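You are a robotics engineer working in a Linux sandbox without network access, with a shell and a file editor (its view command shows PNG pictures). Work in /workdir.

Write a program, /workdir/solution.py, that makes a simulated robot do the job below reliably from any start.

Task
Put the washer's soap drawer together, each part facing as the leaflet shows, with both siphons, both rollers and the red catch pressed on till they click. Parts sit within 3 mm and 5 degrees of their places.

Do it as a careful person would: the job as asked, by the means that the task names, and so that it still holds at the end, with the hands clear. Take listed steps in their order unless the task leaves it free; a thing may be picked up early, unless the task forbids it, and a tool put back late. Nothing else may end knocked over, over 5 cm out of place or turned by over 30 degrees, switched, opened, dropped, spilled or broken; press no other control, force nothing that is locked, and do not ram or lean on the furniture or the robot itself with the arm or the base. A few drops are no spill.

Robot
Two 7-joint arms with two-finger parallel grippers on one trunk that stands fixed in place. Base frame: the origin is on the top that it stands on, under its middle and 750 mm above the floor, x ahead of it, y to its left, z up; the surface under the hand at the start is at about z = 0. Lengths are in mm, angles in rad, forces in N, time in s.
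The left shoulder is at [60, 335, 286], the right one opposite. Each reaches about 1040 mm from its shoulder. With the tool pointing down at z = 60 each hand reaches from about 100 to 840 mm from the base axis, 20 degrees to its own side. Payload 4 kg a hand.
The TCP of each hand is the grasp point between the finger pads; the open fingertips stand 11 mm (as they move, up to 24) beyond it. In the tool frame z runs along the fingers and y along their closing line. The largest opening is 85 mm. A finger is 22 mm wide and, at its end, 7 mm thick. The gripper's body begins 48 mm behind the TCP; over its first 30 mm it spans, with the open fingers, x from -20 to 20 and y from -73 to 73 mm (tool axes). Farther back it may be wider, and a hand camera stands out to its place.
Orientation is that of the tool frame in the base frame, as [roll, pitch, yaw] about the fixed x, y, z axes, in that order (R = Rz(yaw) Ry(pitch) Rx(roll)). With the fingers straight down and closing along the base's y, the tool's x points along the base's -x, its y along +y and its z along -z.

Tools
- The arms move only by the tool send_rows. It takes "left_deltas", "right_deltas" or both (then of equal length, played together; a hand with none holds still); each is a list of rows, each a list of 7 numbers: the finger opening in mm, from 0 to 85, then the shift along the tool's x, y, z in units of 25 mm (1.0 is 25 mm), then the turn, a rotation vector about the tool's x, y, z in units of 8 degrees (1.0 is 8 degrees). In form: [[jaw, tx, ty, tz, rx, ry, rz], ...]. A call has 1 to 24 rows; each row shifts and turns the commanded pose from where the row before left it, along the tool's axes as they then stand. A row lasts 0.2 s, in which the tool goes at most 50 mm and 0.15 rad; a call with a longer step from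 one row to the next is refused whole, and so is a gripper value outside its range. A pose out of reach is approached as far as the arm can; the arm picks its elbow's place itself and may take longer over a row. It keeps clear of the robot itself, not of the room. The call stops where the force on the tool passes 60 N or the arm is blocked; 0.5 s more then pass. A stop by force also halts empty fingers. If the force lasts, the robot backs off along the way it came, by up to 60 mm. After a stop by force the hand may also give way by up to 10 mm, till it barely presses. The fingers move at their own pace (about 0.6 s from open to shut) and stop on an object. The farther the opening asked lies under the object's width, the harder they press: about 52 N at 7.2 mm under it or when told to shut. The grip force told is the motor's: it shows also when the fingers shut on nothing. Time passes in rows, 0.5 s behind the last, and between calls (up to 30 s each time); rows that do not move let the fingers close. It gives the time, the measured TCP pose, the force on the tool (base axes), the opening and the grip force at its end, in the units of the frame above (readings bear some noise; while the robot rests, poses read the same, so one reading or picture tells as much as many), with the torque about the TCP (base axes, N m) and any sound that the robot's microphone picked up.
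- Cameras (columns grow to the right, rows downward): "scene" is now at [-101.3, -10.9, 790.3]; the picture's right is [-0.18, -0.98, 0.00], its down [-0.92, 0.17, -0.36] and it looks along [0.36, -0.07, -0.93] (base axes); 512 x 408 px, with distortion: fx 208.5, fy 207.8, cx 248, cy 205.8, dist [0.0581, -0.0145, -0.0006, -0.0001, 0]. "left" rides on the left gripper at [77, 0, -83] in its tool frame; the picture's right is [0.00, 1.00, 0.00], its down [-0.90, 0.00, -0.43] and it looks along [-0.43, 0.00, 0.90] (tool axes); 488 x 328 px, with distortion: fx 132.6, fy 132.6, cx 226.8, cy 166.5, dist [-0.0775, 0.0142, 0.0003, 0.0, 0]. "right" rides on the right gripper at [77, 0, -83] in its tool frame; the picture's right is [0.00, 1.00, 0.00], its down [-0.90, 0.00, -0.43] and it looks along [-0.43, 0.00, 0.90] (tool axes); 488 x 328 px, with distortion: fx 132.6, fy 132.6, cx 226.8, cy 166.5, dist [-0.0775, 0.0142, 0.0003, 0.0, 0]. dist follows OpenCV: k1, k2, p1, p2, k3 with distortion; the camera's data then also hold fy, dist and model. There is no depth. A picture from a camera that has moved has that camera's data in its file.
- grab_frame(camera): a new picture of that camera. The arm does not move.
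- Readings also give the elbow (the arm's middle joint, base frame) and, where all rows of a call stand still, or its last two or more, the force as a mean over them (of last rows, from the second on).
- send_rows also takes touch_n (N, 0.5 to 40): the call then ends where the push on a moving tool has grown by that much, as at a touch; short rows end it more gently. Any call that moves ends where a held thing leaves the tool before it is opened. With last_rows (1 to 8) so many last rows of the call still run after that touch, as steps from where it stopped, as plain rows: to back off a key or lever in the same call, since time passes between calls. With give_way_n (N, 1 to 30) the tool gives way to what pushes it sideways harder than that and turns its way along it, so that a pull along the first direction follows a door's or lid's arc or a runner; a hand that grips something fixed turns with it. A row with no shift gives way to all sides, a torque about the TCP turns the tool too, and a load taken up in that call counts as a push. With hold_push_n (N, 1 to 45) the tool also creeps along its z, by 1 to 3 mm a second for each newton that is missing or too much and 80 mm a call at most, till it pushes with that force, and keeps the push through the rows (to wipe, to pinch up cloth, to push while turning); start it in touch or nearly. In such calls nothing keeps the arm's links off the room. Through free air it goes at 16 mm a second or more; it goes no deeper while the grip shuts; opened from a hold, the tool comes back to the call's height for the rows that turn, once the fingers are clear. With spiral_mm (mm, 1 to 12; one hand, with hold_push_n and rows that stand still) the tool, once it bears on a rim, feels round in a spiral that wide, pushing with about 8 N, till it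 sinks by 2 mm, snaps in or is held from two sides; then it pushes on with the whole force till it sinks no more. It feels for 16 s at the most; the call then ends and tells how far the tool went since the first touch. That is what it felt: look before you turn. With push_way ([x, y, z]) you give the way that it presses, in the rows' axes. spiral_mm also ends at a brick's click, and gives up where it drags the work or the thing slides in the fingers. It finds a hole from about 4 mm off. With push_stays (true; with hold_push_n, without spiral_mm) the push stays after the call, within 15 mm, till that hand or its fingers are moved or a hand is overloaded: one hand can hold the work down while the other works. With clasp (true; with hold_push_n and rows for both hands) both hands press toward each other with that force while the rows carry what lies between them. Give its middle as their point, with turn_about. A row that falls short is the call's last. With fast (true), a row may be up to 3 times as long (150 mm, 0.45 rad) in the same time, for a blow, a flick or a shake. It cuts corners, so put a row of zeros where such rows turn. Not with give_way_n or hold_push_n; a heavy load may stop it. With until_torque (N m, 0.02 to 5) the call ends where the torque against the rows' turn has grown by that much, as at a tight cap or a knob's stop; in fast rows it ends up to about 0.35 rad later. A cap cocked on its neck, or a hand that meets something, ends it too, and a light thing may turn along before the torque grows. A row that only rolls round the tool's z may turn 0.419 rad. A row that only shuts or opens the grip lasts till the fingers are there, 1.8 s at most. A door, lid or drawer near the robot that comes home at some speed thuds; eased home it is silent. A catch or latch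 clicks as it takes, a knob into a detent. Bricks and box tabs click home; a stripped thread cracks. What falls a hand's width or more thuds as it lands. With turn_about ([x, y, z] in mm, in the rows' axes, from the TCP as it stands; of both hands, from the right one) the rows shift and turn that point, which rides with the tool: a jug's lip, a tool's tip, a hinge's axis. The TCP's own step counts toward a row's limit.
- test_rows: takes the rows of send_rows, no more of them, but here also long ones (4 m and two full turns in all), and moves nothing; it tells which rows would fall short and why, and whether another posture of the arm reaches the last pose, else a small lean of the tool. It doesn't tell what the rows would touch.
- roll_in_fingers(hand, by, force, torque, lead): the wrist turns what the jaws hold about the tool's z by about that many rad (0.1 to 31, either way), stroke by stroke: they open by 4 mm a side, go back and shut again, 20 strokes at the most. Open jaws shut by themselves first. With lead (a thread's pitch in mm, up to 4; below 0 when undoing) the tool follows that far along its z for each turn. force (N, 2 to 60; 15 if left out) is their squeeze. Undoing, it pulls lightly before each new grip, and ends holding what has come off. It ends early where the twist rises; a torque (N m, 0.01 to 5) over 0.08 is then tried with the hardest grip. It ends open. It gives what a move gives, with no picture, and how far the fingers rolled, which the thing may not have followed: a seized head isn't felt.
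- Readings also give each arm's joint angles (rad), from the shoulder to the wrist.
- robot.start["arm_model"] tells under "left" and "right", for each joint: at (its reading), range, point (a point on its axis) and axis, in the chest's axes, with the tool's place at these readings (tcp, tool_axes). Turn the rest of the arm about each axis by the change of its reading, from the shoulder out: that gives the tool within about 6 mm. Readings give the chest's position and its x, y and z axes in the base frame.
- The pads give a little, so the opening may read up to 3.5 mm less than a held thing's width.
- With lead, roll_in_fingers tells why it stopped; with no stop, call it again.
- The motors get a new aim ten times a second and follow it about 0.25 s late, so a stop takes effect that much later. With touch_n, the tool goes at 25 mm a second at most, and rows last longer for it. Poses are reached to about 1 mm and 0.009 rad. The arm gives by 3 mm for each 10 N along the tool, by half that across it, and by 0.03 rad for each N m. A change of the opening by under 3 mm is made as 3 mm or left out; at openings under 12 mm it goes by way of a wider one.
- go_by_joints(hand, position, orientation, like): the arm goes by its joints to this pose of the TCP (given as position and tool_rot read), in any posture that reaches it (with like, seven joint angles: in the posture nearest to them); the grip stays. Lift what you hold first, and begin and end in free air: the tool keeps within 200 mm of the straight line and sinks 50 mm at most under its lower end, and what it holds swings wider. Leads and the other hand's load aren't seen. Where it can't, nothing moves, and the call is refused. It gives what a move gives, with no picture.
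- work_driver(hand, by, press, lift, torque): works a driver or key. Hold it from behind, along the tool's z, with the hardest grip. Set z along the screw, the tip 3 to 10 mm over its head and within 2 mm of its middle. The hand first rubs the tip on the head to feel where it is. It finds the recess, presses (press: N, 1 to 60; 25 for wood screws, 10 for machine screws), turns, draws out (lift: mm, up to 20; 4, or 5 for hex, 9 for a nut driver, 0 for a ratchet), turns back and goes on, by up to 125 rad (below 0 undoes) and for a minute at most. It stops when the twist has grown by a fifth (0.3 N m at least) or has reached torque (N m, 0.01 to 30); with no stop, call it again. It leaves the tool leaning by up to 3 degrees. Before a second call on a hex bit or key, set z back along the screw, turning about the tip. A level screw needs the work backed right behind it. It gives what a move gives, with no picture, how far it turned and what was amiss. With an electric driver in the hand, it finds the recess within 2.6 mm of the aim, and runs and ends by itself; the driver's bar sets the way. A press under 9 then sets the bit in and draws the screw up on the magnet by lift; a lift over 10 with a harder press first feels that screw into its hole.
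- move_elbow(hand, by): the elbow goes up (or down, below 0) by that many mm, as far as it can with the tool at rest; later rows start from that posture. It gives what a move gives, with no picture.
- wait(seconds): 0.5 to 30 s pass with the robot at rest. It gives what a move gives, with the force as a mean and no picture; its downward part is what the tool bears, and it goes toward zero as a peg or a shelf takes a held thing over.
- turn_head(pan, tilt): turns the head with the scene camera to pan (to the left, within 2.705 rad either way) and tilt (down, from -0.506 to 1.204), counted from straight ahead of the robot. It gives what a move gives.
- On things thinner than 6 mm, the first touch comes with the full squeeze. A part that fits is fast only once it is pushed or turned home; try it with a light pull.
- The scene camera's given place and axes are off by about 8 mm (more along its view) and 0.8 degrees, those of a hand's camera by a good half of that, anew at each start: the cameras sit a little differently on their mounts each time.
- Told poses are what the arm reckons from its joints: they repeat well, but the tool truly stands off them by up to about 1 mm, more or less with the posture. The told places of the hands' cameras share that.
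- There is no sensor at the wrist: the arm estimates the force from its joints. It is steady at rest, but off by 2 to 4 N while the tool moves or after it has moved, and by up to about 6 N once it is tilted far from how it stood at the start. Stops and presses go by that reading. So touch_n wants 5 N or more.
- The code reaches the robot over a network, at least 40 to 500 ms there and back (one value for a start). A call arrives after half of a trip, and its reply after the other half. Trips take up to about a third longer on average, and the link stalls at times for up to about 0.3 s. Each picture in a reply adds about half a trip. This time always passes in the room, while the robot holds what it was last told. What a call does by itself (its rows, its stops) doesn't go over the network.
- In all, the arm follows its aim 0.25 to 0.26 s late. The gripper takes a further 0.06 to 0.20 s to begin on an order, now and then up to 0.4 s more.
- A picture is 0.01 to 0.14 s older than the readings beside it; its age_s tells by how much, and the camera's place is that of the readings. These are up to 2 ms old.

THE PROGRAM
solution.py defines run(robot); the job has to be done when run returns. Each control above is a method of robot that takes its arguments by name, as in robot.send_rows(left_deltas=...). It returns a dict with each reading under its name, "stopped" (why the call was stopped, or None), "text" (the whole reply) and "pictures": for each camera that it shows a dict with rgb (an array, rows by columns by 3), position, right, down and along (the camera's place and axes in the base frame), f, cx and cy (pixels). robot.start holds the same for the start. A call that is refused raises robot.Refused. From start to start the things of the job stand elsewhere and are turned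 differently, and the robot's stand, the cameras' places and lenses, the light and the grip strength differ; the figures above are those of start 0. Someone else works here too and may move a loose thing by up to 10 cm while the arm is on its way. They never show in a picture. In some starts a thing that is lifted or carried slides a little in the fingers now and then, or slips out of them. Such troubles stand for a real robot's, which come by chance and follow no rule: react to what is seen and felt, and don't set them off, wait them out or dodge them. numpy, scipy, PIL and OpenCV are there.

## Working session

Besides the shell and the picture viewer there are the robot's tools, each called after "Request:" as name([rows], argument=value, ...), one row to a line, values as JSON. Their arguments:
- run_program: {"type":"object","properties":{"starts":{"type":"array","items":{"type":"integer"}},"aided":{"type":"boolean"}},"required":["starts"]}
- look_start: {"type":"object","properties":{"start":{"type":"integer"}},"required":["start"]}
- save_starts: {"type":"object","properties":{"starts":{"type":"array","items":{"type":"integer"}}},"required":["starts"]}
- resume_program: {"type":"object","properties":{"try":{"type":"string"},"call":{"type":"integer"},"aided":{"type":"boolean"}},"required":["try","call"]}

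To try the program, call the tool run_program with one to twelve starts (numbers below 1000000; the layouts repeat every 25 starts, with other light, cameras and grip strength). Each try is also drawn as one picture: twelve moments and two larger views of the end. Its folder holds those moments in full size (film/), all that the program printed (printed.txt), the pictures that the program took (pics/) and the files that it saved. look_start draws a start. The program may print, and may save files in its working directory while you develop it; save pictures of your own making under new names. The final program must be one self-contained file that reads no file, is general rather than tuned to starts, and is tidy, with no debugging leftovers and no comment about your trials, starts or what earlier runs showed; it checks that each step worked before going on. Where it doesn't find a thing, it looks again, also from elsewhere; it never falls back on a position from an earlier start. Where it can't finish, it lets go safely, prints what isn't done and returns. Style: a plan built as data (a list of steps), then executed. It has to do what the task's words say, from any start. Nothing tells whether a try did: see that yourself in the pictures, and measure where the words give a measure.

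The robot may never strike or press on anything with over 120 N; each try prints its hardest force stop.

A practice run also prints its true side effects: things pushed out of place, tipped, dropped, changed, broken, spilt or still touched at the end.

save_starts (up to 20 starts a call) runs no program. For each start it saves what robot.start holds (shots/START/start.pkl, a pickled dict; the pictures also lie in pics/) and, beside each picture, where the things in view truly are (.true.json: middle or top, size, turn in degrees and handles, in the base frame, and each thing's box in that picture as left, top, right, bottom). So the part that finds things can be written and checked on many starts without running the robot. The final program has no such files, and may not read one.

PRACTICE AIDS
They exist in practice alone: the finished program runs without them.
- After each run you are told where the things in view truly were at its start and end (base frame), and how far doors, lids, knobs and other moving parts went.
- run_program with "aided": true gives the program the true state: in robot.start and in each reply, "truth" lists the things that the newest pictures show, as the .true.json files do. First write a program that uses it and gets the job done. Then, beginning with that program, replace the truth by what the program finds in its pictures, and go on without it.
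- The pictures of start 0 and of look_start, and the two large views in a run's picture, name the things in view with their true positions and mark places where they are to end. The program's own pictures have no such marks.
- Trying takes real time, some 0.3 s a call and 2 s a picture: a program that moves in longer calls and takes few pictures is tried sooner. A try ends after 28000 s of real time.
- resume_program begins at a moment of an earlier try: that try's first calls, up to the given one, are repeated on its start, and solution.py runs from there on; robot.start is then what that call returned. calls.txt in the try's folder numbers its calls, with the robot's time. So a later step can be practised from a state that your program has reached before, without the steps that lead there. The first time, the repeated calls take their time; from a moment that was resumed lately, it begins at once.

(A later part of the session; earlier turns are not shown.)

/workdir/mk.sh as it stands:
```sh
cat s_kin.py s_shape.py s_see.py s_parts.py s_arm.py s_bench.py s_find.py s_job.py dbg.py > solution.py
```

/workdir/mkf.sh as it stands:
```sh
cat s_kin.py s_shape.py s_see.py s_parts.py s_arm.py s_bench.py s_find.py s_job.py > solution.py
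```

Request:
run_program(starts=[300,303,305,306,308,311,312,315,317,318,319,322])

```text
start 300: the program ran to its end; ended at 636 s after 319 calls; force stops 0; side effects: none; picture: runs/032_start300/film.png
truly, at the start (base frame, mm): soap drawer body middle [260.0, -134.0, 30.0], turned -107.0 degrees; softener cover middle [344.0, 235.0, 22.0], turned 180.0 degrees; bleach cover middle [193.0, 165.0, 19.0], turned -103.0 degrees; wide gate middle [420.0, 186.0, 42.0], turned -100.0 degrees; narrow gate middle [436.0, 276.0, 42.0], turned -100.0 degrees; drawer front panel middle [316.0, -466.0, 41.0], turned -11.0 degrees; softener siphon middle [235.0, 221.0, 24.0], turned -100.0 degrees; bleach siphon middle [251.0, 309.0, 24.0], turned -100.0 degrees; glide roller middle [284.0, -388.0, 11.0], turned -5.0 degrees; glide roller middle [329.0, -376.0, 11.0], turned -101.0 degrees; release catch middle [405.0, -391.0, 19.0], turned -101.0 degrees; soap drawer leaflet middle [585.0, -100.0, 133.0], turned -90.0 degrees; soap drawer insert tray middle [332.0, 249.0, 10.0], turned -100.0 degrees; soap drawer trim tray middle [323.0, -431.0, 6.0], turned -101.0 degrees
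truly, at the end (base frame, mm): soap drawer body middle [257.0, -134.0, 30.0], turned -107.0 degrees; softener cover middle [304.0, -155.0, 62.0], turned -107.0 degrees; bleach cover middle [199.0, -124.0, 62.0], turned -107.0 degrees; wide gate middle [298.0, -89.0, 42.0], turned 73.0 degrees; narrow gate middle [215.0, -186.0, 42.0], turned -107.0 degrees; drawer front panel middle [126.0, -94.0, 38.0], turned -107.0 degrees; softener siphon middle [303.0, -156.0, 28.0], turned -35.0 degrees; glide roller middle [355.0, -235.0, 53.0], turned -20.0 degrees; glide roller middle [395.0, -105.0, 53.0], turned -102.0 degrees; release catch middle [363.0, -167.0, 61.0], turned -108.0 degrees; soap drawer leaflet middle [585.0, -100.0, 133.0], turned -90.0 degrees; soap drawer insert tray middle [331.0, 249.0, 10.0], turned -100.0 degrees; soap drawer trim tray middle [323.0, -431.0, 6.0], turned -101.0 degrees
truly, parts that move: spray bottle trigger turns from 0 (shut) to 20 (open) degrees: -0 at the start, -0 to -0 on the way, -0 at the end
done

start 303: the program ran to its end; ended at 652 s after 319 calls; force stops 0; side effects: none; picture: runs/032_start303/film.png
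truly, at the start (base frame, mm): soap drawer body middle [306.0, -102.0, 30.0], turned 90.0 degrees; softener cover middle [325.0, 305.0, 22.0], turned 72.0 degrees; bleach cover middle [312.0, 173.0, 22.0], turned -139.0 degrees; wide gate middle [425.0, 188.0, 42.0], turned -88.0 degrees; narrow gate middle [422.0, 280.0, 42.0], turned -88.0 degrees; drawer front panel middle [322.0, -439.0, 41.0], turned 5.0 degrees; softener siphon middle [237.0, 184.0, 24.0], turned -88.0 degrees; bleach siphon middle [234.0, 274.0, 24.0], turned -88.0 degrees; glide roller middle [286.0, -558.0, 7.0], turned -26.0 degrees; glide roller middle [310.0, -350.0, 11.0], turned -85.0 degrees; release catch middle [386.0, -343.0, 19.0], turned -85.0 degrees; soap drawer leaflet middle [580.0, -60.0, 133.0], turned -90.0 degrees; soap drawer insert tray middle [326.0, 232.0, 10.0], turned -88.0 degrees; soap drawer trim tray middle [319.0, -404.0, 6.0], turned -85.0 degrees
truly, at the end (base frame, mm): soap drawer body middle [311.0, -95.0, 30.0], turned 91.0 degrees; softener cover middle [260.0, -90.0, 62.0], turned 91.0 degrees; bleach cover middle [369.0, -88.0, 62.0], turned 90.0 degrees; wide gate middle [285.0, -150.0, 42.0], turned 90.0 degrees; narrow gate middle [334.0, -34.0, 42.0], turned 91.0 degrees; drawer front panel middle [448.0, -94.0, 38.0], turned 91.0 degrees; glide roller middle [187.0, -29.0, 53.0], turned 44.0 degrees; glide roller middle [188.0, -165.0, 53.0], turned 166.0 degrees; release catch middle [200.0, -97.0, 61.0], turned 90.0 degrees; soap drawer leaflet middle [580.0, -60.0, 133.0], turned -90.0 degrees; soap drawer insert tray middle [326.0, 232.0, 10.0], turned -88.0 degrees; soap drawer trim tray middle [319.0, -404.0, 6.0], turned -85.0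 degrees
truly, parts that move: spray bottle trigger turns from 0 (shut) to 20 (open) degrees: -0 at the start, -0 to -0 on the way, -0 at the end
done

start 305: the program ran to its end; ended at 803 s after 370 calls; force stops 0; side effects: none; picture: runs/032_start305/film.png
truly, at the start (base frame, mm): soap drawer body middle [305.0, -115.0, 30.0], turned -112.0 degrees; softener cover middle [300.0, 262.0, 22.0], turned 0.0 degrees; bleach cover middle [319.0, 140.0, 22.0], turned -77.0 degrees; wide gate middle [415.0, 161.0, 42.0], turned -77.0 degrees; narrow gate middle [394.0, 250.0, 42.0], turned -77.0 degrees; drawer front panel middle [354.0, -498.0, 41.0], turned 7.0 degrees; softener siphon middle [232.0, 119.0, 24.0], turned -77.0 degrees; bleach siphon middle [211.0, 206.0, 24.0], turned -77.0 degrees; glide roller middle [239.0, -413.0, 11.0], turned -105.0 degrees; glide roller middle [338.0, -409.0, 11.0], turned -83.0 degrees; release catch middle [415.0, -400.0, 19.0], turned -83.0 degrees; soap drawer leaflet middle [583.0, -25.0, 133.0], turned -92.0 degrees; soap drawer insert tray middle [309.0, 183.0, 10.0], turned -77.0 degrees; soap drawer trim tray middle [350.0, -463.0, 6.0], turned -83.0 degrees
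truly, at the end (base frame, mm): soap drawer body middle [299.0, -121.0, 30.0], turned -112.0 degrees; softener cover middle [342.0, -146.0, 62.0], turned -112.0 degrees; bleach cover middle [242.0, -105.0, 62.0], turned -112.0 degrees; wide gate middle [343.0, -79.0, 42.0], turned 68.0 degrees; narrow gate middle [254.0, -169.0, 42.0], turned 68.0 degrees; drawer front panel middle [171.0, -70.0, 38.0], turned -112.0 degrees; glide roller middle [387.0, -229.0, 53.0], turned -126.0 degrees; glide roller middle [438.0, -103.0, 53.0], turned -128.0 degrees; release catch middle [401.0, -162.0, 61.0], turned -112.0 degrees; soap drawer leaflet middle [583.0, -25.0, 133.0], turned -92.0 degrees; soap drawer insert tray middle [309.0, 184.0, 10.0], turned -76.0 degrees; soap drawer trim tray middle [349.0, -463.0, 6.0], turned -83.0 degrees
truly, parts that move: spray bottle trigger turns from 0 (shut) to 20 (open) degrees: -0 at the start, -0 to -0 on the way, -0 at the end
softener cover: it doesn't go in
softener cover: it doesn't go in
done

start 306: the program ran to its end; ended at 706 s after 351 calls; force stops 0; side effects: none; picture: runs/032_start306/film.png
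truly, at the start (base frame, mm): soap drawer body middle [289.0, -118.0, 30.0], turned -80.0 degrees; softener cover middle [336.0, 303.0, 22.0], turned -151.0 degrees; bleach cover middle [377.0, 177.0, 22.0], turned -156.0 degrees; wide gate middle [427.0, 191.0, 42.0], turned -80.0 degrees; narrow gate middle [411.0, 281.0, 42.0], turned -80.0 degrees; drawer front panel middle [334.0, -452.0, 41.0], turned 7.0 degrees; softener siphon middle [242.0, 159.0, 24.0], turned -80.0 degrees; bleach siphon middle [226.0, 248.0, 24.0], turned -80.0 degrees; glide roller middle [250.0, -341.0, 11.0], turned 28.0 degrees; glide roller middle [318.0, -363.0, 11.0], turned -83.0 degrees; release catch middle [394.0, -353.0, 19.0], turned -83.0 degrees; soap drawer insert tray middle [322.0, 220.0, 10.0], turned -80.0 degrees; soap drawer leaflet middle [585.0, -100.0, 133.0], turned -90.0 degrees; soap drawer trim tray middle [329.0, -417.0, 6.0], turned -83.0 degrees
truly, at the end (base frame, mm): soap drawer body middle [292.0, -121.0, 30.0], turned -79.0 degrees; softener cover middle [344.0, -119.0, 62.0], turned -79.0 degrees; bleach cover middle [236.0, -139.0, 62.0], turned -79.0 degrees; wide gate middle [308.0, -63.0, 42.0], turned 100.0 degrees; narrow gate middle [281.0, -187.0, 42.0], turned -80.0 degrees; drawer front panel middle [158.0, -147.0, 38.0], turned -79.0 degrees; glide roller middle [426.0, -166.0, 53.0], turned -156.0 degrees; glide roller middle [401.0, -32.0, 53.0], turned -65.0 degrees; release catch middle [401.0, -101.0, 61.0], turned -79.0 degrees; soap drawer leaflet middle [585.0, -100.0, 133.0], turned -90.0 degrees; soap drawer insert tray middle [324.0, 223.0, 10.0], turned -81.0 degrees; soap drawer trim tray middle [333.0, -415.0,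 6.0], turned -84.0 degrees
truly, parts that move: spray bottle trigger turns from 0 (shut) to 20 (open) degrees: -0 at the start, -0 to -0 on the way, -0 at the end
right roller: the left arm is blocked: it fell short
done

start 308: the program ran to its end; ended at 680 s after 336 calls; force stops 0; side effects: none; picture: runs/032_start308/film.png
truly, at the start (base frame, mm): soap drawer body middle [261.0, -88.0, 30.0], turned -93.0 degrees; softener cover middle [279.0, 370.0, 21.0], turned -136.0 degrees; bleach cover middle [278.0, 155.0, 19.0], turned -12.0 degrees; wide gate middle [375.0, 231.0, 42.0], turned -85.0 degrees; narrow gate middle [368.0, 322.0, 42.0], turned -85.0 degrees; drawer front panel middle [271.0, -371.0, 41.0], turned -9.0 degrees; softener siphon middle [188.0, 217.0, 24.0], turned -85.0 degrees; bleach siphon middle [180.0, 307.0, 24.0], turned -85.0 degrees; glide roller middle [200.0, -307.0, 11.0], turned 9.0 degrees; glide roller middle [280.0, -280.0, 11.0], turned -99.0 degrees; release catch middle [356.0, -292.0, 19.0], turned -99.0 degrees; soap drawer leaflet middle [538.0, -19.0, 133.0], turned -89.0 degrees; soap drawer insert tray middle [274.0, 269.0, 10.0], turned -85.0 degrees; soap drawer trim tray middle [277.0, -336.0, 6.0], turned -99.0 degrees
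truly, at the end (base frame, mm): soap drawer body middle [265.0, -89.0, 30.0], turned -94.0 degrees; softener cover middle [315.0, -99.0, 62.0], turned -94.0 degrees; bleach cover middle [206.0, -93.0, 62.0], turned -94.0 degrees; wide gate middle [295.0, -36.0, 42.0], turned 86.0 degrees; narrow gate middle [238.0, -149.0, 42.0], turned 86.0 degrees; drawer front panel middle [129.0, -80.0, 38.0], turned -94.0 degrees; glide roller middle [383.0, -165.0, 53.0], turned 164.0 degrees; glide roller middle [392.0, -29.0, 53.0], turned -67.0 degrees; release catch middle [375.0, -96.0, 61.0], turned -93.0 degrees; soap drawer leaflet middle [538.0, -19.0, 133.0], turned -89.0 degrees; soap drawer trim tray middle [277.0, -335.0, 6.0], turned -99.0 degrees; soap drawer insert tray middle [274.0, 269.0, 10.0], turned -85.0 degrees
truly, parts that move: spray bottle trigger turns from 0 (shut) to 20 (open) degrees: -0 at the start, -0 to -0 on the way, -0 at the end
done

start 311: the program ran to its end; ended at 699 s after 330 calls; force stops 0; side effects: none; picture: runs/032_start311/film.png
truly, at the start (base frame, mm): soap drawer body middle [321.0, -112.0, 30.0], turned -86.0 degrees; softener cover middle [409.0, 287.0, 22.0], turned -59.0 degrees; bleach cover middle [393.0, 164.0, 22.0], turned 124.0 degrees; wide gate middle [485.0, 184.0, 42.0], turned -89.0 degrees; narrow gate middle [484.0, 276.0, 42.0], turned -89.0 degrees; drawer front panel middle [359.0, -421.0, 41.0], turned -10.0 degrees; softener siphon middle [297.0, 182.0, 24.0], turned -89.0 degrees; bleach siphon middle [296.0, 272.0, 24.0], turned -89.0 degrees; glide roller middle [327.0, -368.0, 11.0], turned -103.0 degrees; glide roller middle [370.0, -331.0, 11.0], turned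 -100.0 degrees; release catch middle [445.0, -344.0, 19.0], turned -100.0 degrees; soap drawer insert tray middle [387.0, 229.0, 10.0], turned -89.0 degrees; soap drawer trim tray middle [365.0, -386.0, 6.0], turned -100.0 degrees; soap drawer leaflet middle [633.0, -89.0, 133.0], turned -91.0 degrees
truly, at the end (base frame, mm): soap drawer body middle [326.0, -119.0, 30.0], turned -86.0 degrees; softener cover middle [376.0, -121.0, 62.0], turned -86.0 degrees; bleach cover middle [268.0, -130.0, 62.0], turned -86.0 degrees; wide gate middle [348.0, -63.0, 42.0], turned 94.0 degrees; narrow gate middle [306.0, -181.0, 42.0], turned -86.0 degrees; drawer front panel middle [189.0, -129.0, 38.0], turned -86.0 degrees; glide roller middle [453.0, -177.0, 53.0], turned -135.0 degrees; glide roller middle [443.0, -42.0, 53.0], turned 47.0 degrees; release catch middle [436.0, -111.0, 61.0], turned -86.0 degrees; soap drawer leaflet middle [633.0, -89.0, 133.0], turned -91.0 degrees; soap drawer trim tray middle [365.0, -386.0, 6.0], turned -100.0 degrees; soap drawer insert tray middle [387.0, 229.0, 10.0], turned -89.0 degrees
truly, parts that move: spray bottle trigger turns from 0 (shut) to 20 (open) degrees: -0 at the start, -0 to -0 on the way, -0 at the end
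softener cover: it doesn't go in
done

start 312: the program ran to its end; ended at 646 s after 328 calls; force stops 0; side effects: none; picture: runs/032_start312/film.png
truly, at the start (base frame, mm): soap drawer body middle [264.0, -81.0, 30.0], turned -106.0 degrees; softener cover middle [281.0, 346.0, 22.0], turned -103.0 degrees; bleach cover middle [260.0, 222.0, 22.0], turned -135.0 degrees; wide gate middle [355.0, 233.0, 42.0], turned -103.0 degrees; narrow gate middle [376.0, 323.0, 42.0], turned -103.0 degrees; drawer front panel middle [267.0, -419.0, 41.0], turned 2.0 degrees; softener siphon middle [172.0, 279.0, 24.0], turned -103.0 degrees; bleach siphon middle [193.0, 366.0, 24.0], turned -103.0 degrees; glide roller middle [184.0, -331.0, 11.0], turned -88.0 degrees; glide roller middle [259.0, -328.0, 11.0], turned -88.0 degrees; release catch middle [336.0, -326.0, 19.0], turned -88.0 degrees; soap drawer leaflet middle [536.0, -61.0, 133.0], turned -90.0 degrees; soap drawer trim tray middle [266.0, -383.0, 6.0], turned -88.0 degrees; soap drawer insert tray middle [270.0, 302.0, 10.0], turned -103.0 degrees
truly, at the end (base frame, mm): soap drawer body middle [265.0, -90.0, 30.0], turned -106.0 degrees; softener cover middle [311.0, -110.0, 62.0], turned -106.0 degrees; bleach cover middle [208.0, -81.0, 62.0], turned -106.0 degrees; wide gate middle [304.0, -45.0, 42.0], turned 74.0 degrees; narrow gate middle [225.0, -143.0, 42.0], turned -106.0 degrees; drawer front panel middle [133.0, -53.0, 38.0], turned -106.0 degrees; glide roller middle [402.0, -59.0, 53.0], turned 59.0 degrees; glide roller middle [365.0, -190.0, 53.0], turned -149.0 degrees; release catch middle [371.0, -121.0, 61.0], turned -106.0 degrees; soap drawer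 leaflet middle [536.0, -61.0, 133.0], turned -90.0 degrees; soap drawer insert tray middle [270.0, 302.0, 10.0], turned -103.0 degrees; soap drawer trim tray middle [266.0, -383.0, 6.0], turned -88.0 degrees
truly, parts that move: spray bottle trigger turns from 0 (shut) to 20 (open) degrees: -0 at the start, -0 to -0 on the way, -0 at the end
bleach cover: it doesn't go in
done

start 315: the program ran to its end; ended at 1668 s after 467 calls; force stops 0; side effects: none; picture: runs/032_start315/film.png
truly, at the start (base frame, mm): soap drawer body middle [272.0, -102.0, 30.0], turned -88.0 degrees; softener cover middle [242.0, 261.0, 21.0], turned -14.0 degrees; bleach cover middle [263.0, 98.0, 22.0], turned 169.0 degrees; wide gate middle [373.0, 154.0, 42.0], turned -78.0 degrees; narrow gate middle [354.0, 244.0, 42.0], turned -78.0 degrees; drawer front panel middle [263.0, -561.0, 41.0], turned -16.0 degrees; softener siphon middle [188.0, 118.0, 24.0], turned -78.0 degrees; bleach siphon middle [170.0, 206.0, 24.0], turned -78.0 degrees; glide roller middle [193.0, -427.0, 11.0], turned 117.0 degrees; glide roller middle [283.0, -473.0, 11.0], turned -106.0 degrees; release catch middle [357.0, -494.0, 19.0], turned -106.0 degrees; soap drawer leaflet middle [528.0, -147.0, 133.0], turned -91.0 degrees; soap drawer insert tray middle [267.0, 180.0, 10.0], turned -78.0 degrees; soap drawer trim tray middle [273.0, -527.0, 6.0], turned -106.0 degrees; spray bottle trigger middle [400.0, -798.0, 97.0], turned to -0.0 degrees (shut 0.0, open 20.0)
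truly, at the end (base frame, mm): soap drawer body middle [272.0, -109.0, 30.0], turned -87.0 degrees; softener cover middle [323.0, -114.0, 62.0], turned -87.0 degrees; bleach cover middle [215.0, -119.0, 62.0], turned -88.0 degrees; wide gate middle [296.0, -53.0, 42.0], turned -87.0 degrees; narrow gate middle [353.0, 244.0, 42.0], turned -79.0 degrees; drawer front panel middle [116.0, -117.0, 37.0], turned 93.0 degrees; glide roller middle [392.0, -36.0, 53.0], turned -15.0 degrees; glide roller middle [398.0, -172.0, 53.0], turned -102.0 degrees; release catch middle [383.0, -104.0, 61.0], turned -87.0 degrees; soap drawer leaflet middle [528.0, -147.0, 133.0], turned -91.0 degrees; soap drawer insert tray middle [266.0, 180.0, 10.0], turned -79.0 degrees; batter jug middle [310.0, 877.0, 65.0], turned -90.0 degrees; dinner plate middle [135.0, 890.0, 21.0], turned 180.0 degrees
truly, parts that move: spray bottle trigger turns from 0 (shut) to 20 (open) degrees: -0 at the start, -0 to -0 on the way, -0 at the end
narrow gate: it isn't where it was seen
narrow gate: the narrow gate can't be made out
narrow gate: the narrow gate can't be made out
not done: narrow gate

start 317: the program ran to its end; ended at 648 s after 310 calls; force stops 0; side effects: none; picture: runs/032_start317/film.png
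truly, at the start (base frame, mm): soap drawer body middle [310.0, -152.0, 30.0], turned 177.0 degrees; softener cover middle [297.0, 249.0, 19.0], turned 101.0 degrees; bleach cover middle [301.0, 175.0, 20.0], turned -68.0 degrees; wide gate middle [420.0, 138.0, 42.0], turned -78.0 degrees; narrow gate middle [401.0, 228.0, 42.0], turned -78.0 degrees; drawer front panel middle [308.0, -464.0, 41.0], turned -8.0 degrees; softener siphon middle [235.0, 101.0, 24.0], turned -78.0 degrees; bleach siphon middle [217.0, 189.0, 24.0], turned -78.0 degrees; glide roller middle [254.0, -366.0, 11.0], turned -60.0 degrees; glide roller middle [315.0, -373.0, 11.0], turned -98.0 degrees; release catch middle [392.0, -384.0, 19.0], turned -98.0 degrees; soap drawer leaflet middle [580.0, -68.0, 133.0], turned -90.0 degrees; soap drawer insert tray middle [314.0, 164.0, 10.0], turned -78.0 degrees; soap drawer trim tray middle [313.0, -428.0, 6.0], turned -98.0 degrees; spray bottle trigger middle [450.0, -749.0, 97.0], turned to -0.0 degrees (shut 0.0, open 20.0)
truly, at the end (base frame, mm): soap drawer body middle [306.0, -157.0, 30.0], turned 176.0 degrees; softener cover middle [296.0, -206.0, 62.0], turned 176.0 degrees; bleach cover middle [303.0, -97.0, 62.0], turned 176.0 degrees; wide gate middle [359.0, -186.0, 42.0], turned 176.0 degrees; narrow gate middle [246.0, -129.0, 42.0], turned 176.0 degrees; drawer front panel middle [314.0, -20.0, 38.0], turned 176.0 degrees; glide roller middle [366.0, -284.0, 53.0], turned -43.0 degrees; glide roller middle [230.0, -275.0, 53.0], turned -85.0 degrees; release catch middle [299.0, -267.0, 61.0], turned 177.0 degrees; soap drawer leaflet middle [580.0, -68.0, 133.0], turned -90.0 degrees; soap drawer trim tray middle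 [312.0, -429.0, 6.0], turned -98.0 degrees; soap drawer insert tray middle [314.0, 164.0, 10.0], turned -78.0 degrees
truly, parts that move: spray bottle trigger turns from 0 (shut) to 20 (open) degrees: -0 at the start, -0 to -0 on the way, -0 at the end
done

start 318: the program ran to its end; ended at 725 s after 338 calls; force stops 0; side effects: none; picture: runs/032_start318/film.png
truly, at the start (base frame, mm): soap drawer body middle [237.0, -93.0, 30.0], turned -112.0 degrees; softener cover middle [331.0, 299.0, 22.0], turned -176.0 degrees; bleach cover middle [282.0, 192.0, 22.0], turned -92.0 degrees; wide gate middle [380.0, 187.0, 42.0], turned -92.0 degrees; narrow gate middle [383.0, 279.0, 42.0], turned -92.0 degrees; drawer front panel middle [272.0, -399.0, 41.0], turned -5.0 degrees; softener siphon middle [192.0, 195.0, 24.0], turned -92.0 degrees; bleach siphon middle [195.0, 285.0, 24.0], turned -92.0 degrees; glide roller middle [199.0, -302.0, 11.0], turned -95.0 degrees; glide roller middle [274.0, -308.0, 11.0], turned -95.0 degrees; release catch middle [351.0, -315.0, 19.0], turned -95.0 degrees; soap drawer leaflet middle [535.0, -50.0, 133.0], turned -90.0 degrees; soap drawer insert tray middle [284.0, 237.0, 10.0], turned -92.0 degrees; soap drawer trim tray middle [275.0, -363.0, 6.0], turned -95.0 degrees
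truly, at the end (base frame, mm): soap drawer body middle [241.0, -101.0, 30.0], turned -113.0 degrees; softener cover middle [284.0, -127.0, 62.0], turned -113.0 degrees; bleach cover middle [185.0, -85.0, 62.0], turned -113.0 degrees; wide gate middle [287.0, -62.0, 42.0], turned -113.0 degrees; narrow gate middle [195.0, -148.0, 42.0], turned 67.0 degrees; drawer front panel middle [116.0, -46.0, 38.0], turned -113.0 degrees; glide roller middle [381.0, -87.0, 53.0], turned 53.0 degrees; glide roller middle [327.0, -212.0, 53.0], turned -129.0 degrees; release catch middle [343.0, -145.0, 61.0], turned -114.0 degrees; soap drawer leaflet middle [535.0, -50.0, 133.0], turned -90.0 degrees; soap drawer trim tray middle [275.0, -364.0, 6.0], turned -95.0 degrees; soap drawer insert tray middle [284.0, 237.0, 10.0], turned -92.0 degrees
truly, parts that move: spray bottle trigger turns from 0 (shut) to 20 (open) degrees: -0 at the start, -0 to -0 on the way, -0 at the end
right roller: it isn't where it was seen
done

start 319: the program ran to its end; ended at 1045 s after 392 calls; force stops 0; side effects: none; picture: runs/032_start319/film.png
truly, at the start (base frame, mm): soap drawer body middle [240.0, -82.0, 30.0], turned -126.0 degrees; softener cover middle [286.0, 281.0, 20.0], turned -90.0 degrees; bleach cover middle [257.0, 172.0, 21.0], turned 175.0 degrees; wide gate middle [369.0, 221.0, 42.0], turned -86.0 degrees; narrow gate middle [363.0, 313.0, 42.0], turned -86.0 degrees; drawer front panel middle [270.0, -416.0, 41.0], turned 0.0 degrees; softener siphon middle [181.0, 211.0, 24.0], turned -86.0 degrees; bleach siphon middle [175.0, 301.0, 24.0], turned -86.0 degrees; glide roller middle [238.0, -514.0, 7.0], turned 134.0 degrees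; glide roller middle [265.0, -325.0, 11.0], turned -90.0 degrees; release catch middle [342.0, -325.0, 19.0], turned -90.0 degrees; soap drawer leaflet middle [526.0, -20.0, 133.0], turned -87.0 degrees; soap drawer trim tray middle [270.0, -380.0, 6.0], turned -90.0 degrees; soap drawer insert tray middle [268.0, 262.0, 10.0], turned -86.0 degrees
truly, at the end (base frame, mm): soap drawer body middle [247.0, -83.0, 30.0], turned -125.0 degrees; softener cover middle [283.0, -118.0, 62.0], turned -125.0 degrees; bleach cover middle [196.0, -56.0, 62.0], turned -126.0 degrees; wide gate middle [300.0, -54.0, 42.0], turned -125.0 degrees; narrow gate middle [193.0, -119.0, 42.0], turned -125.0 degrees; drawer front panel middle [135.0, -4.0, 38.0], turned -125.0 degrees; glide roller middle [308.0, -210.0, 53.0], turned 151.0 degrees; glide roller middle [387.0, -99.0, 53.0], turned 14.0 degrees; release catch middle [337.0, -147.0, 61.0], turned -125.0 degrees; soap drawer leaflet middle [526.0, -20.0, 133.0], turned -87.0 degrees; soap drawer insert tray middle [269.0, 262.0, 10.0], turned -87.0 degrees; soap drawer trim tray middle [270.0, -380.0, 6.0], turned -90.0 degrees
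truly, parts that move: spray bottle trigger turns from 0 (shut) to 20 (open) degrees: -0 at the start, -0 to -0 on the way, -0 at the end
narrow gate: it isn't in the fingers
narrow gate: it isn't in the fingers
done

start 322: the program ran to its end; ended at 614 s after 315 calls; force stops 0; side effects: none; picture: runs/032_start322/film.png
truly, at the start (base frame, mm): soap drawer body middle [288.0, -138.0, 30.0], turned 178.0 degrees; softener cover middle [309.0, 288.0, 22.0], turned -79.0 degrees; bleach cover middle [325.0, 200.0, 22.0], turned -79.0 degrees; wide gate middle [422.0, 216.0, 42.0], turned -79.0 degrees; narrow gate middle [405.0, 306.0, 42.0], turned -79.0 degrees; drawer front panel middle [322.0, -483.0, 41.0], turned -7.0 degrees; softener siphon middle [237.0, 183.0, 24.0], turned -79.0 degrees; bleach siphon middle [220.0, 272.0, 24.0], turned -79.0 degrees; glide roller middle [257.0, -359.0, 11.0], turned -150.0 degrees; glide roller middle [329.0, -393.0, 11.0], turned -97.0 degrees; release catch middle [405.0, -403.0, 19.0], turned -97.0 degrees; soap drawer trim tray middle [327.0, -448.0, 6.0], turned -97.0 degrees; soap drawer leaflet middle [579.0, -94.0, 133.0], turned -90.0 degrees; soap drawer insert tray middle [317.0, 244.0, 10.0], turned -79.0 degrees
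truly, at the end (base frame, mm): soap drawer body middle [284.0, -137.0, 30.0], turned -179.0 degrees; softener cover middle [277.0, -186.0, 62.0], turned -179.0 degrees; bleach cover middle [277.0, -79.0, 62.0], turned -179.0 degrees; wide gate middle [340.0, -162.0, 42.0], turned 1.0 degrees; narrow gate middle [223.0, -113.0, 42.0], turned 1.0 degrees; drawer front panel middle [283.0, 0.0, 38.0], turned -179.0 degrees; glide roller middle [218.0, -260.0, 53.0], turned -138.0 degrees; glide roller middle [354.0, -259.0, 53.0], turned 16.0 degrees; release catch middle [286.0, -247.0, 61.0], turned -180.0 degrees; soap drawer leaflet middle [579.0, -94.0, 133.0], turned -90.0 degrees; soap drawer insert tray middle [317.0, 244.0, 10.0], turned -79.0 degrees; soap drawer trim tray middle [327.0, -448.0, 6.0], turned -97.0 degrees
truly, parts that move: spray bottle trigger turns from 0 (shut) to 20 (open) degrees: -0 at the start, -0 to -0 on the way, -0 at the end
done
```

```bash
cd /workdir; cp solution.py final_v1.py; mkdir -p bak7; cp s_*.py dbg.py bak7/; sh mk.sh
```

```text
(no output)
```

View /workdir/runs/032_start315/film.png

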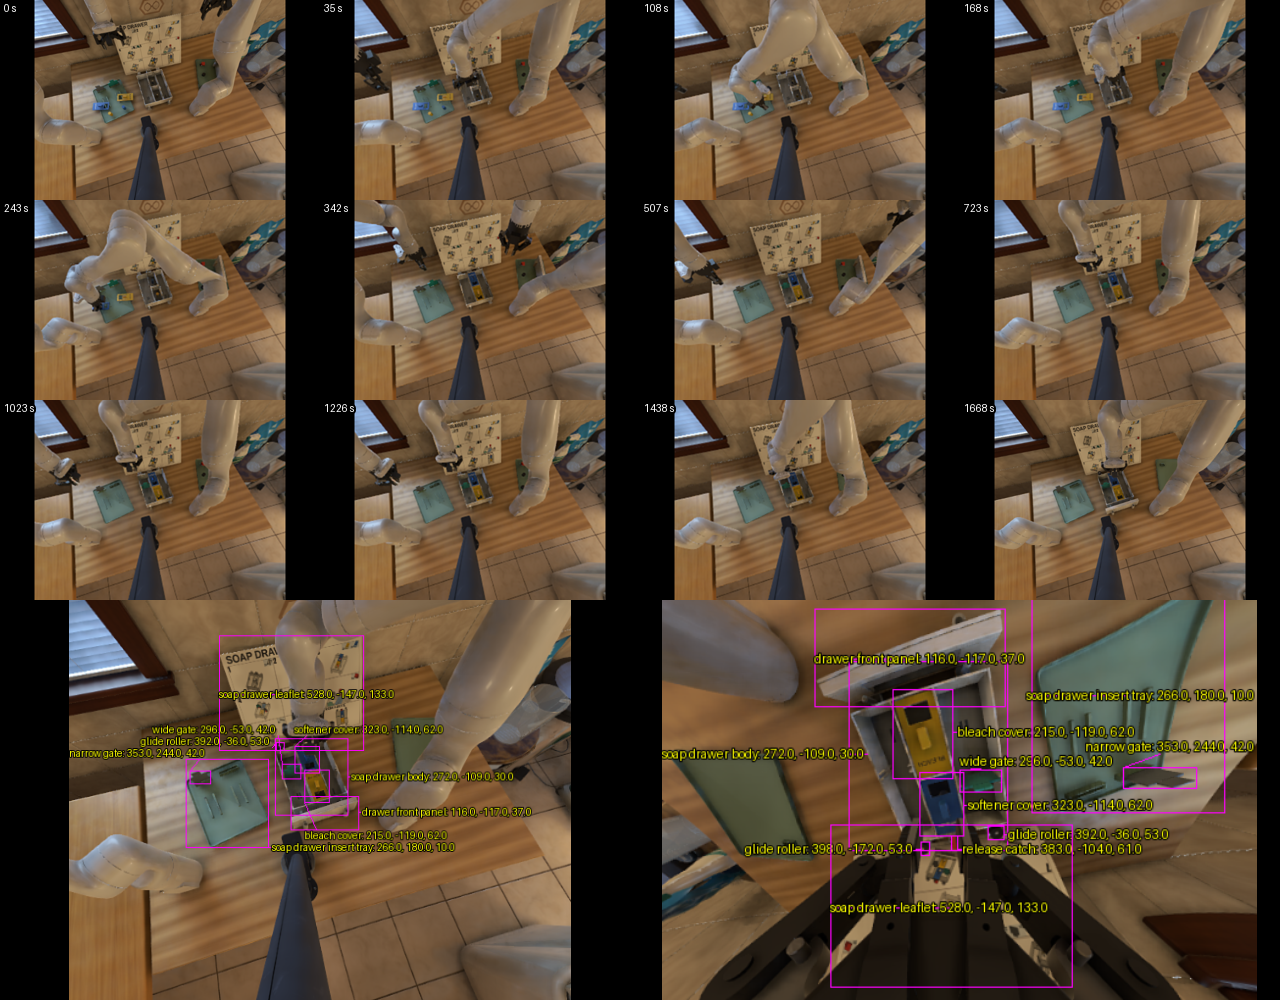

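Request:
run_program(starts=[315,319,305,306], aided=true)

```text
start 315: the program ran to its end; ended at 1818 s after 503 calls; force stops 0; side effects: none; picture: runs/033_start315/film.png
truly, at the start (base frame, mm): soap drawer body middle [272.0, -102.0, 30.0], turned -88.0 degrees; softener cover middle [242.0, 261.0, 21.0], turned -14.0 degrees; bleach cover middle [263.0, 98.0, 22.0], turned 169.0 degrees; wide gate middle [373.0, 154.0, 42.0], turned -78.0 degrees; narrow gate middle [354.0, 244.0, 42.0], turned -78.0 degrees; drawer front panel middle [263.0, -561.0, 41.0], turned -16.0 degrees; softener siphon middle [188.0, 118.0, 24.0], turned -78.0 degrees; bleach siphon middle [170.0, 206.0, 24.0], turned -78.0 degrees; glide roller middle [193.0, -427.0, 11.0], turned 117.0 degrees; glide roller middle [283.0, -473.0, 11.0], turned -106.0 degrees; release catch middle [357.0, -494.0, 19.0], turned -106.0 degrees; soap drawer leaflet middle [528.0, -147.0, 133.0], turned -91.0 degrees; soap drawer insert tray middle [267.0, 180.0, 10.0], turned -78.0 degrees; soap drawer trim tray middle [273.0, -527.0, 6.0], turned -106.0 degrees; spray bottle trigger middle [400.0, -798.0, 97.0], turned to -0.0 degrees (shut 0.0, open 20.0)
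truly, at the end (base frame, mm): soap drawer body middle [275.0, -114.0, 30.0], turned -87.0 degrees; softener cover middle [326.0, -117.0, 62.0], turned -86.0 degrees; bleach cover middle [217.0, -124.0, 62.0], turned -87.0 degrees; wide gate middle [297.0, -57.0, 42.0], turned 93.0 degrees; narrow gate middle [354.0, 244.0, 42.0], turned -78.0 degrees; drawer front panel middle [138.0, -122.0, 38.0], turned -87.0 degrees; glide roller middle [402.0, -174.0, 53.0], turned 45.0 degrees; glide roller middle [394.0, -38.0, 53.0], turned 103.0 degrees; release catch middle [385.0, -107.0, 61.0], turned -87.0 degrees; soap drawer leaflet middle [528.0, -147.0, 133.0], turned -91.0 degrees; soap drawer insert tray middle [267.0, 180.0, 10.0], turned -78.0 degrees
truly, parts that move: spray bottle trigger turns from 0 (shut) to 20 (open) degrees: -0 at the start, -0 to -0 on the way, -0 at the end
narrow gate: it isn't where it was seen
narrow gate: the narrow gate can't be made out
right roller: no hand can take it as it lies
narrow gate: the narrow gate can't be made out
not done: narrow gate
TRUTH BAD ['narrow gate']
sim 1815s real 2029s

start 319: the program ran to its end; ended at 793 s after 340 calls; force stops 0; side effects: none; picture: runs/033_start319/film.png
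truly, at the start (base frame, mm): soap drawer body middle [240.0, -82.0, 30.0], turned -126.0 degrees; softener cover middle [286.0, 281.0, 20.0], turned -90.0 degrees; bleach cover middle [257.0, 172.0, 21.0], turned 175.0 degrees; wide gate middle [369.0, 221.0, 42.0], turned -86.0 degrees; narrow gate middle [363.0, 313.0, 42.0], turned -86.0 degrees; drawer front panel middle [270.0, -416.0, 41.0], turned 0.0 degrees; softener siphon middle [181.0, 211.0, 24.0], turned -86.0 degrees; bleach siphon middle [175.0, 301.0, 24.0], turned -86.0 degrees; glide roller middle [238.0, -514.0, 7.0], turned 134.0 degrees; glide roller middle [265.0, -325.0, 11.0], turned -90.0 degrees; release catch middle [342.0, -325.0, 19.0], turned -90.0 degrees; soap drawer leaflet middle [526.0, -20.0, 133.0], turned -87.0 degrees; soap drawer trim tray middle [270.0, -380.0, 6.0], turned -90.0 degrees; soap drawer insert tray middle [268.0, 262.0, 10.0], turned -86.0 degrees
truly, at the end (base frame, mm): soap drawer body middle [248.0, -89.0, 30.0], turned -125.0 degrees; softener cover middle [285.0, -122.0, 62.0], turned -125.0 degrees; bleach cover middle [196.0, -61.0, 62.0], turned -125.0 degrees; wide gate middle [301.0, -59.0, 42.0], turned -125.0 degrees; narrow gate middle [194.0, -125.0, 42.0], turned -125.0 degrees; drawer front panel middle [135.0, -11.0, 38.0], turned -125.0 degrees; glide roller middle [310.0, -215.0, 53.0], turned 163.0 degrees; glide roller middle [388.0, -103.0, 53.0], turned -4.0 degrees; release catch middle [339.0, -152.0, 61.0], turned -124.0 degrees; soap drawer leaflet middle [526.0, -20.0, 133.0], turned -87.0 degrees; soap drawer insert tray middle [268.0, 262.0, 10.0], turned -86.0 degrees; soap drawer trim tray middle [270.0, -380.0, 6.0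], turned -90.0 degrees
truly, parts that move: spray bottle trigger turns from 0 (shut) to 20 (open) degrees: -0 at the start, -0 to -0 on the way, -0 at the end
right roller: it isn't where it was seen
done
TRUTH OK []
sim 790s real 1144s

start 305: the program ran to its end; ended at 675 s after 314 calls; force stops 0; side effects: none; picture: runs/033_start305/film.png
truly, at the start (base frame, mm): soap drawer body middle [305.0, -115.0, 30.0], turned -112.0 degrees; softener cover middle [300.0, 262.0, 22.0], turned 0.0 degrees; bleach cover middle [319.0, 140.0, 22.0], turned -77.0 degrees; wide gate middle [415.0, 161.0, 42.0], turned -77.0 degrees; narrow gate middle [394.0, 250.0, 42.0], turned -77.0 degrees; drawer front panel middle [354.0, -498.0, 41.0], turned 7.0 degrees; softener siphon middle [232.0, 119.0, 24.0], turned -77.0 degrees; bleach siphon middle [211.0, 206.0, 24.0], turned -77.0 degrees; glide roller middle [239.0, -413.0, 11.0], turned -105.0 degrees; glide roller middle [338.0, -409.0, 11.0], turned -83.0 degrees; release catch middle [415.0, -400.0, 19.0], turned -83.0 degrees; soap drawer leaflet middle [583.0, -25.0, 133.0], turned -92.0 degrees; soap drawer insert tray middle [309.0, 183.0, 10.0], turned -77.0 degrees; soap drawer trim tray middle [350.0, -463.0, 6.0], turned -83.0 degrees
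truly, at the end (base frame, mm): soap drawer body middle [304.0, -121.0, 30.0], turned -111.0 degrees; softener cover middle [349.0, -145.0, 62.0], turned -111.0 degrees; bleach cover middle [247.0, -107.0, 62.0], turned -111.0 degrees; wide gate middle [348.0, -79.0, 42.0], turned 69.0 degrees; narrow gate middle [260.0, -170.0, 42.0], turned 69.0 degrees; drawer front panel middle [176.0, -72.0, 38.0], turned -111.0 degrees; glide roller middle [394.0, -228.0, 53.0], turned -122.0 degrees; glide roller middle [443.0, -101.0, 53.0], turned -132.0 degrees; release catch middle [407.0, -160.0, 61.0], turned -111.0 degrees; soap drawer leaflet middle [583.0, -25.0, 133.0], turned -92.0 degrees; soap drawer insert tray middle [309.0, 183.0, 10.0], turned -77.0 degrees; soap drawer trim tray middle [350.0, -463.0, 6.0], turned -83.0 degrees
truly, parts that move: spray bottle trigger turns from 0 (shut) to 20 (open) degrees: -0 at the start, -0 to -0 on the way, -0 at the end
done
TRUTH OK []
sim 673s real 912s

start 306: the program ran to its end; ended at 1058 s after 450 calls; force stops 0; side effects: none; picture: runs/033_start306/film.png
truly, at the start (base frame, mm): soap drawer body middle [289.0, -118.0, 30.0], turned -80.0 degrees; softener cover middle [336.0, 303.0, 22.0], turned -151.0 degrees; bleach cover middle [377.0, 177.0, 22.0], turned -156.0 degrees; wide gate middle [427.0, 191.0, 42.0], turned -80.0 degrees; narrow gate middle [411.0, 281.0, 42.0], turned -80.0 degrees; drawer front panel middle [334.0, -452.0, 41.0], turned 7.0 degrees; softener siphon middle [242.0, 159.0, 24.0], turned -80.0 degrees; bleach siphon middle [226.0, 248.0, 24.0], turned -80.0 degrees; glide roller middle [250.0, -341.0, 11.0], turned 28.0 degrees; glide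 roller middle [318.0, -363.0, 11.0], turned -83.0 degrees; release catch middle [394.0, -353.0, 19.0], turned -83.0 degrees; soap drawer insert tray middle [322.0, 220.0, 10.0], turned -80.0 degrees; soap drawer leaflet middle [585.0, -100.0, 133.0], turned -90.0 degrees; soap drawer trim tray middle [329.0, -417.0, 6.0], turned -83.0 degrees
truly, at the end (base frame, mm): soap drawer body middle [298.0, -119.0, 30.0], turned -80.0 degrees; softener cover middle [349.0, -117.0, 62.0], turned -80.0 degrees; bleach cover middle [242.0, -136.0, 62.0], turned -80.0 degrees; wide gate middle [314.0, -60.0, 42.0], turned -80.0 degrees; narrow gate middle [285.0, -183.0, 42.0], turned 100.0 degrees; drawer front panel middle [163.0, -143.0, 38.0], turned -80.0 degrees; glide roller middle [431.0, -164.0, 53.0], turned 123.0 degrees; glide roller middle [407.0, -30.0, 53.0], turned -64.0 degrees; release catch middle [407.0, -99.0, 61.0], turned -80.0 degrees; soap drawer leaflet middle [585.0, -100.0, 133.0], turned -90.0 degrees; soap drawer insert tray middle [322.0, 220.0, 10.0], turned -80.0 degrees; soap drawer trim tray middle [329.0, -415.0, 6.0], turned -83.0 degrees
truly, parts that move: spray bottle trigger turns from 0 (shut) to 20 (open) degrees: -0 at the start, -0 to -0 on the way, -0 at the end
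narrow gate: it has slipped out of the fingers
narrow gate: it isn't in the fingers
narrow gate: it doesn't go in
narrow gate: it doesn't go in
done
TRUTH OK []
sim 1057s real 1500s
```

```bash
cd /workdir; grep -E "narrow gate|calib " runs/033_start315/log.txt | cut -c1-180 | head -16; echo; grep -E "front panel|right roller" runs/033_start315/log.txt | grep -v inhand| cut -c1-180 | awk 'NR<=5 || /take|PRINT|seatch|size|MOVED/' | head -24; ls runs/032_start315/pics | wc -l
```

```text
[22 c8] calib left 4 [-5.35  1.24 -1.12 -0.32  0.62 -0.08] [ 0.09 -0.54  4.25] err [-0.9 -0.9  0.  -0.  -0.  -0.6] tilt 0
[48 c17] calib right 4 [-0.1   3.49 -3.16 -0.1  -0.15 -0.2 ] [ 0.08 -0.45  4.42] err [ 0.5 -0.6  0.  -0.  -0.  -0.4] tilt 0
[48 c17] locate narrow gate NO v[4, 6, 8] sup 0.31 col 0.45 lin 0.23 shown 0.94 [398.   87.4   3.3  66.4   0. ] err [162.3  10.4  -1.2   0.    0.  -35.6] tilt 0 <<<<
[222 c84] locate narrow gate NO v[24, 25, 26] sup 0.34 col 0.53 lin 0.22 shown 1.00 [ 415.4  106.7    0.4 -139.1    0. ] err [147.1  31.5  -4.1  -0.   -0.  -61.1] tilt 0 <<<<
[418 c181] locate narrow gate NO v[48, 49, 50] sup 0.34 col 0.66 lin 0.19 shown 0.99 [405.4 159.2   0.6 -75.    0. ] err [93.6 32.6 -3.9  0.   0.   3. ] tilt 0 <<<<
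[452 c187] locate narrow gate NO v[51, 52, 53] sup 0.51 col 0.44 lin 0.47 shown 0.82 [389.5 243.4   0.  -89.    0. ] err [  7.9  34.6  -4.5   0.    0.  -11. ] tilt 0 <<<<
[486 c193] locate narrow gate ok v[54, 55, 56] sup 0.55 col 0.80 lin 1.64 shown 0.16 [ 373.2 -746.6    0.    88.     0. ] err [ 972.9 -187.2   -4.5    0.     0.   -14. ] tilt 0 <<<
[486 c193] >> take narrow gate right  w4+9 cost 0.5 tilt 10 from [ 373.2 -746.6    0.    88.     0. ]
[503 c197] confirm narrow gate NO v[57, 58] sup 0.26 col -0.41 lin 0.04 shown 1.00 [ 372.9 -744.4    0.    92.     0. ] err [ 970.7 -187.1   -4.5   -0.    -0.   -10. ] tilt 0 <<<<
[503 c197] PRINT narrow gate: it isn't where it was seen
[526 c205] locate narrow gate NO v[59, 60, 61] sup 0.48 col 0.16 lin 0.34 shown 0.82 [ 156.8 -745.1    0.   173.2    0. ] err [ 926.5 -398.6   -4.5   -0.    -0.    71.2] tilt 0 <<<
[558 c211] locate narrow gate NO v[62, 63, 64] sup 0.36 col 0.56 lin 0.30 shown 0.62 [409.3 171.7   0.   89.2   0. ] err [ 82.2  39.1  -4.5  -0.   -0.  -12.8] tilt 0 <<<<
[592 c216] locate narrow gate NO v[65, 66] sup 0.42 col 0.02 lin 0.88 shown 0.38 [396.5 168.9   4.  -80.6   0. ] err [82.3 26.  -0.5  0.  -0.  -2.6] tilt 0 <<<<
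[623 c222] locate narrow gate NO v[67, 68, 69] sup 0.71 col 0.32 lin 0.85 shown 0.25 [ 390.2 -716.4    0.    93.7    0. ] err [ 946.9 -164.2   -4.5    0.     0.    -8.3] tilt 0 <<<
[655 c228] locate narrow gate NO v[70, 71, 72] sup 0.29 col 0.65 lin 0.21 shown 0.96 [403.6 167.7   0.  -75.8   0. ] err [85.  32.6 -4.5 -0.  -0.   2.2] tilt 0 <<<<
[686 c234] locate narrow gate NO v[73, 74, 75] sup 0.49 col 0.38 lin 0.39 shown 0.85 [386.9 246.    0.  -88.7   0. ] err [  4.9  32.6  -4.5  -0.    0.  -10.7] tilt 0 <<<<

[48 c17] locate front panel ok v[4, 6, 8] sup 0.58 col 0.80 lin 0.44 shown 0.42 [244.4 323.4   0.1  11.3   0. ] err [-261.6  834.5   -3.9    0.    -0.    27.3] tilt 0 <<<<
[48 c17] locate right roller ok v[4, 6, 8] sup 0.58 col 0.66 lin 0.19 shown 1.00 [ 362.4 -174.1    1.2  107.9    0. ] err [ 148.5 -265.7   -2.8   -0.    -0.    -0. ] tilt 0 <<<<
[452 c187] confirm front panel NO v[51, 52, 53] sup 0.16 col 0.74 lin -0.05 shown 0.93 [239.5 321.8   0.   11.9   0. ] err [-265.9  831.6   -4.    -0.     0.    27.9] tilt 0 <<<<
[452 c187] locate front panel NO v[51, 52, 53] sup 0.27 col 0.63 lin 0.23 shown 0.91 [393.4 321.5   0.2 -78.9   0. ] err [-117.9  873.7   -3.8   -0.    -0.   -62.9] tilt 0 <<<<
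[486 c193] locate front panel ok v[54, 55, 56] sup 0.84 col 1.21 lin 0.52 shown 0.47 [ 265.9 -552.1    4.   -15.9    0. ] err [ 0.4 -1.2  0.   0.  -0.   0.1] tilt 0
[1459 c386] PRINT right roller: no hand can take it as it lies
[1459 c386] >> size_up right roller
[1496 c392] sized right roller upset None
[1566 c404] >> size_up right roller
[1599 c410] sized right roller usual [ 192.2 -427.7    4.    16.3    0. ]
[1599 c410] >> take right roller left  w24+9 cost 11.3 tilt 20 from [ 192.2 -427.7    4.    16.3    0. ]
[1663 c438] seatcheck right roller ok v[160, 161] shown 0.76 s0 0.76 err [ 0.3  1.   0.  -0.   0.  -0. ] tilt 0
[1716 c466] >> take front panel right  w17.8+9 cost 2.0 tilt 10 from [ 265.8 -551.8    4.   -15.5    0. ]
[1765 c489] seatcheck front panel ok v[174, 175] shown 0.93 s0 0.80 err [ 0.7  0.3  0.  -0.  -0.   0.6] tilt 1
[1785 c495] seatcheck right roller ok v[176, 177, 178] shown 0.69 s0 0.76 err [-0.6 -0.4  0.  -0.   0.   0. ] tilt 0
[1785 c495] seatcheck front panel ok v[176, 177, 178] shown 0.68 s0 0.89 err [ 1.   0.6  0.  -0.  -0.   0.6] tilt 1
[1815 c501] seatcheck right roller ok v[179, 180, 181] shown 0.71 s0 0.73 err [-0.7 -0.4  0.  -0.   0.   0. ] tilt 0
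[1815 c501] seatcheck front panel ok v[179, 180, 181] shown 0.68 s0 0.89 err [ 0.8  0.5  0.  -0.  -0.   0.5] tilt 1
342
```

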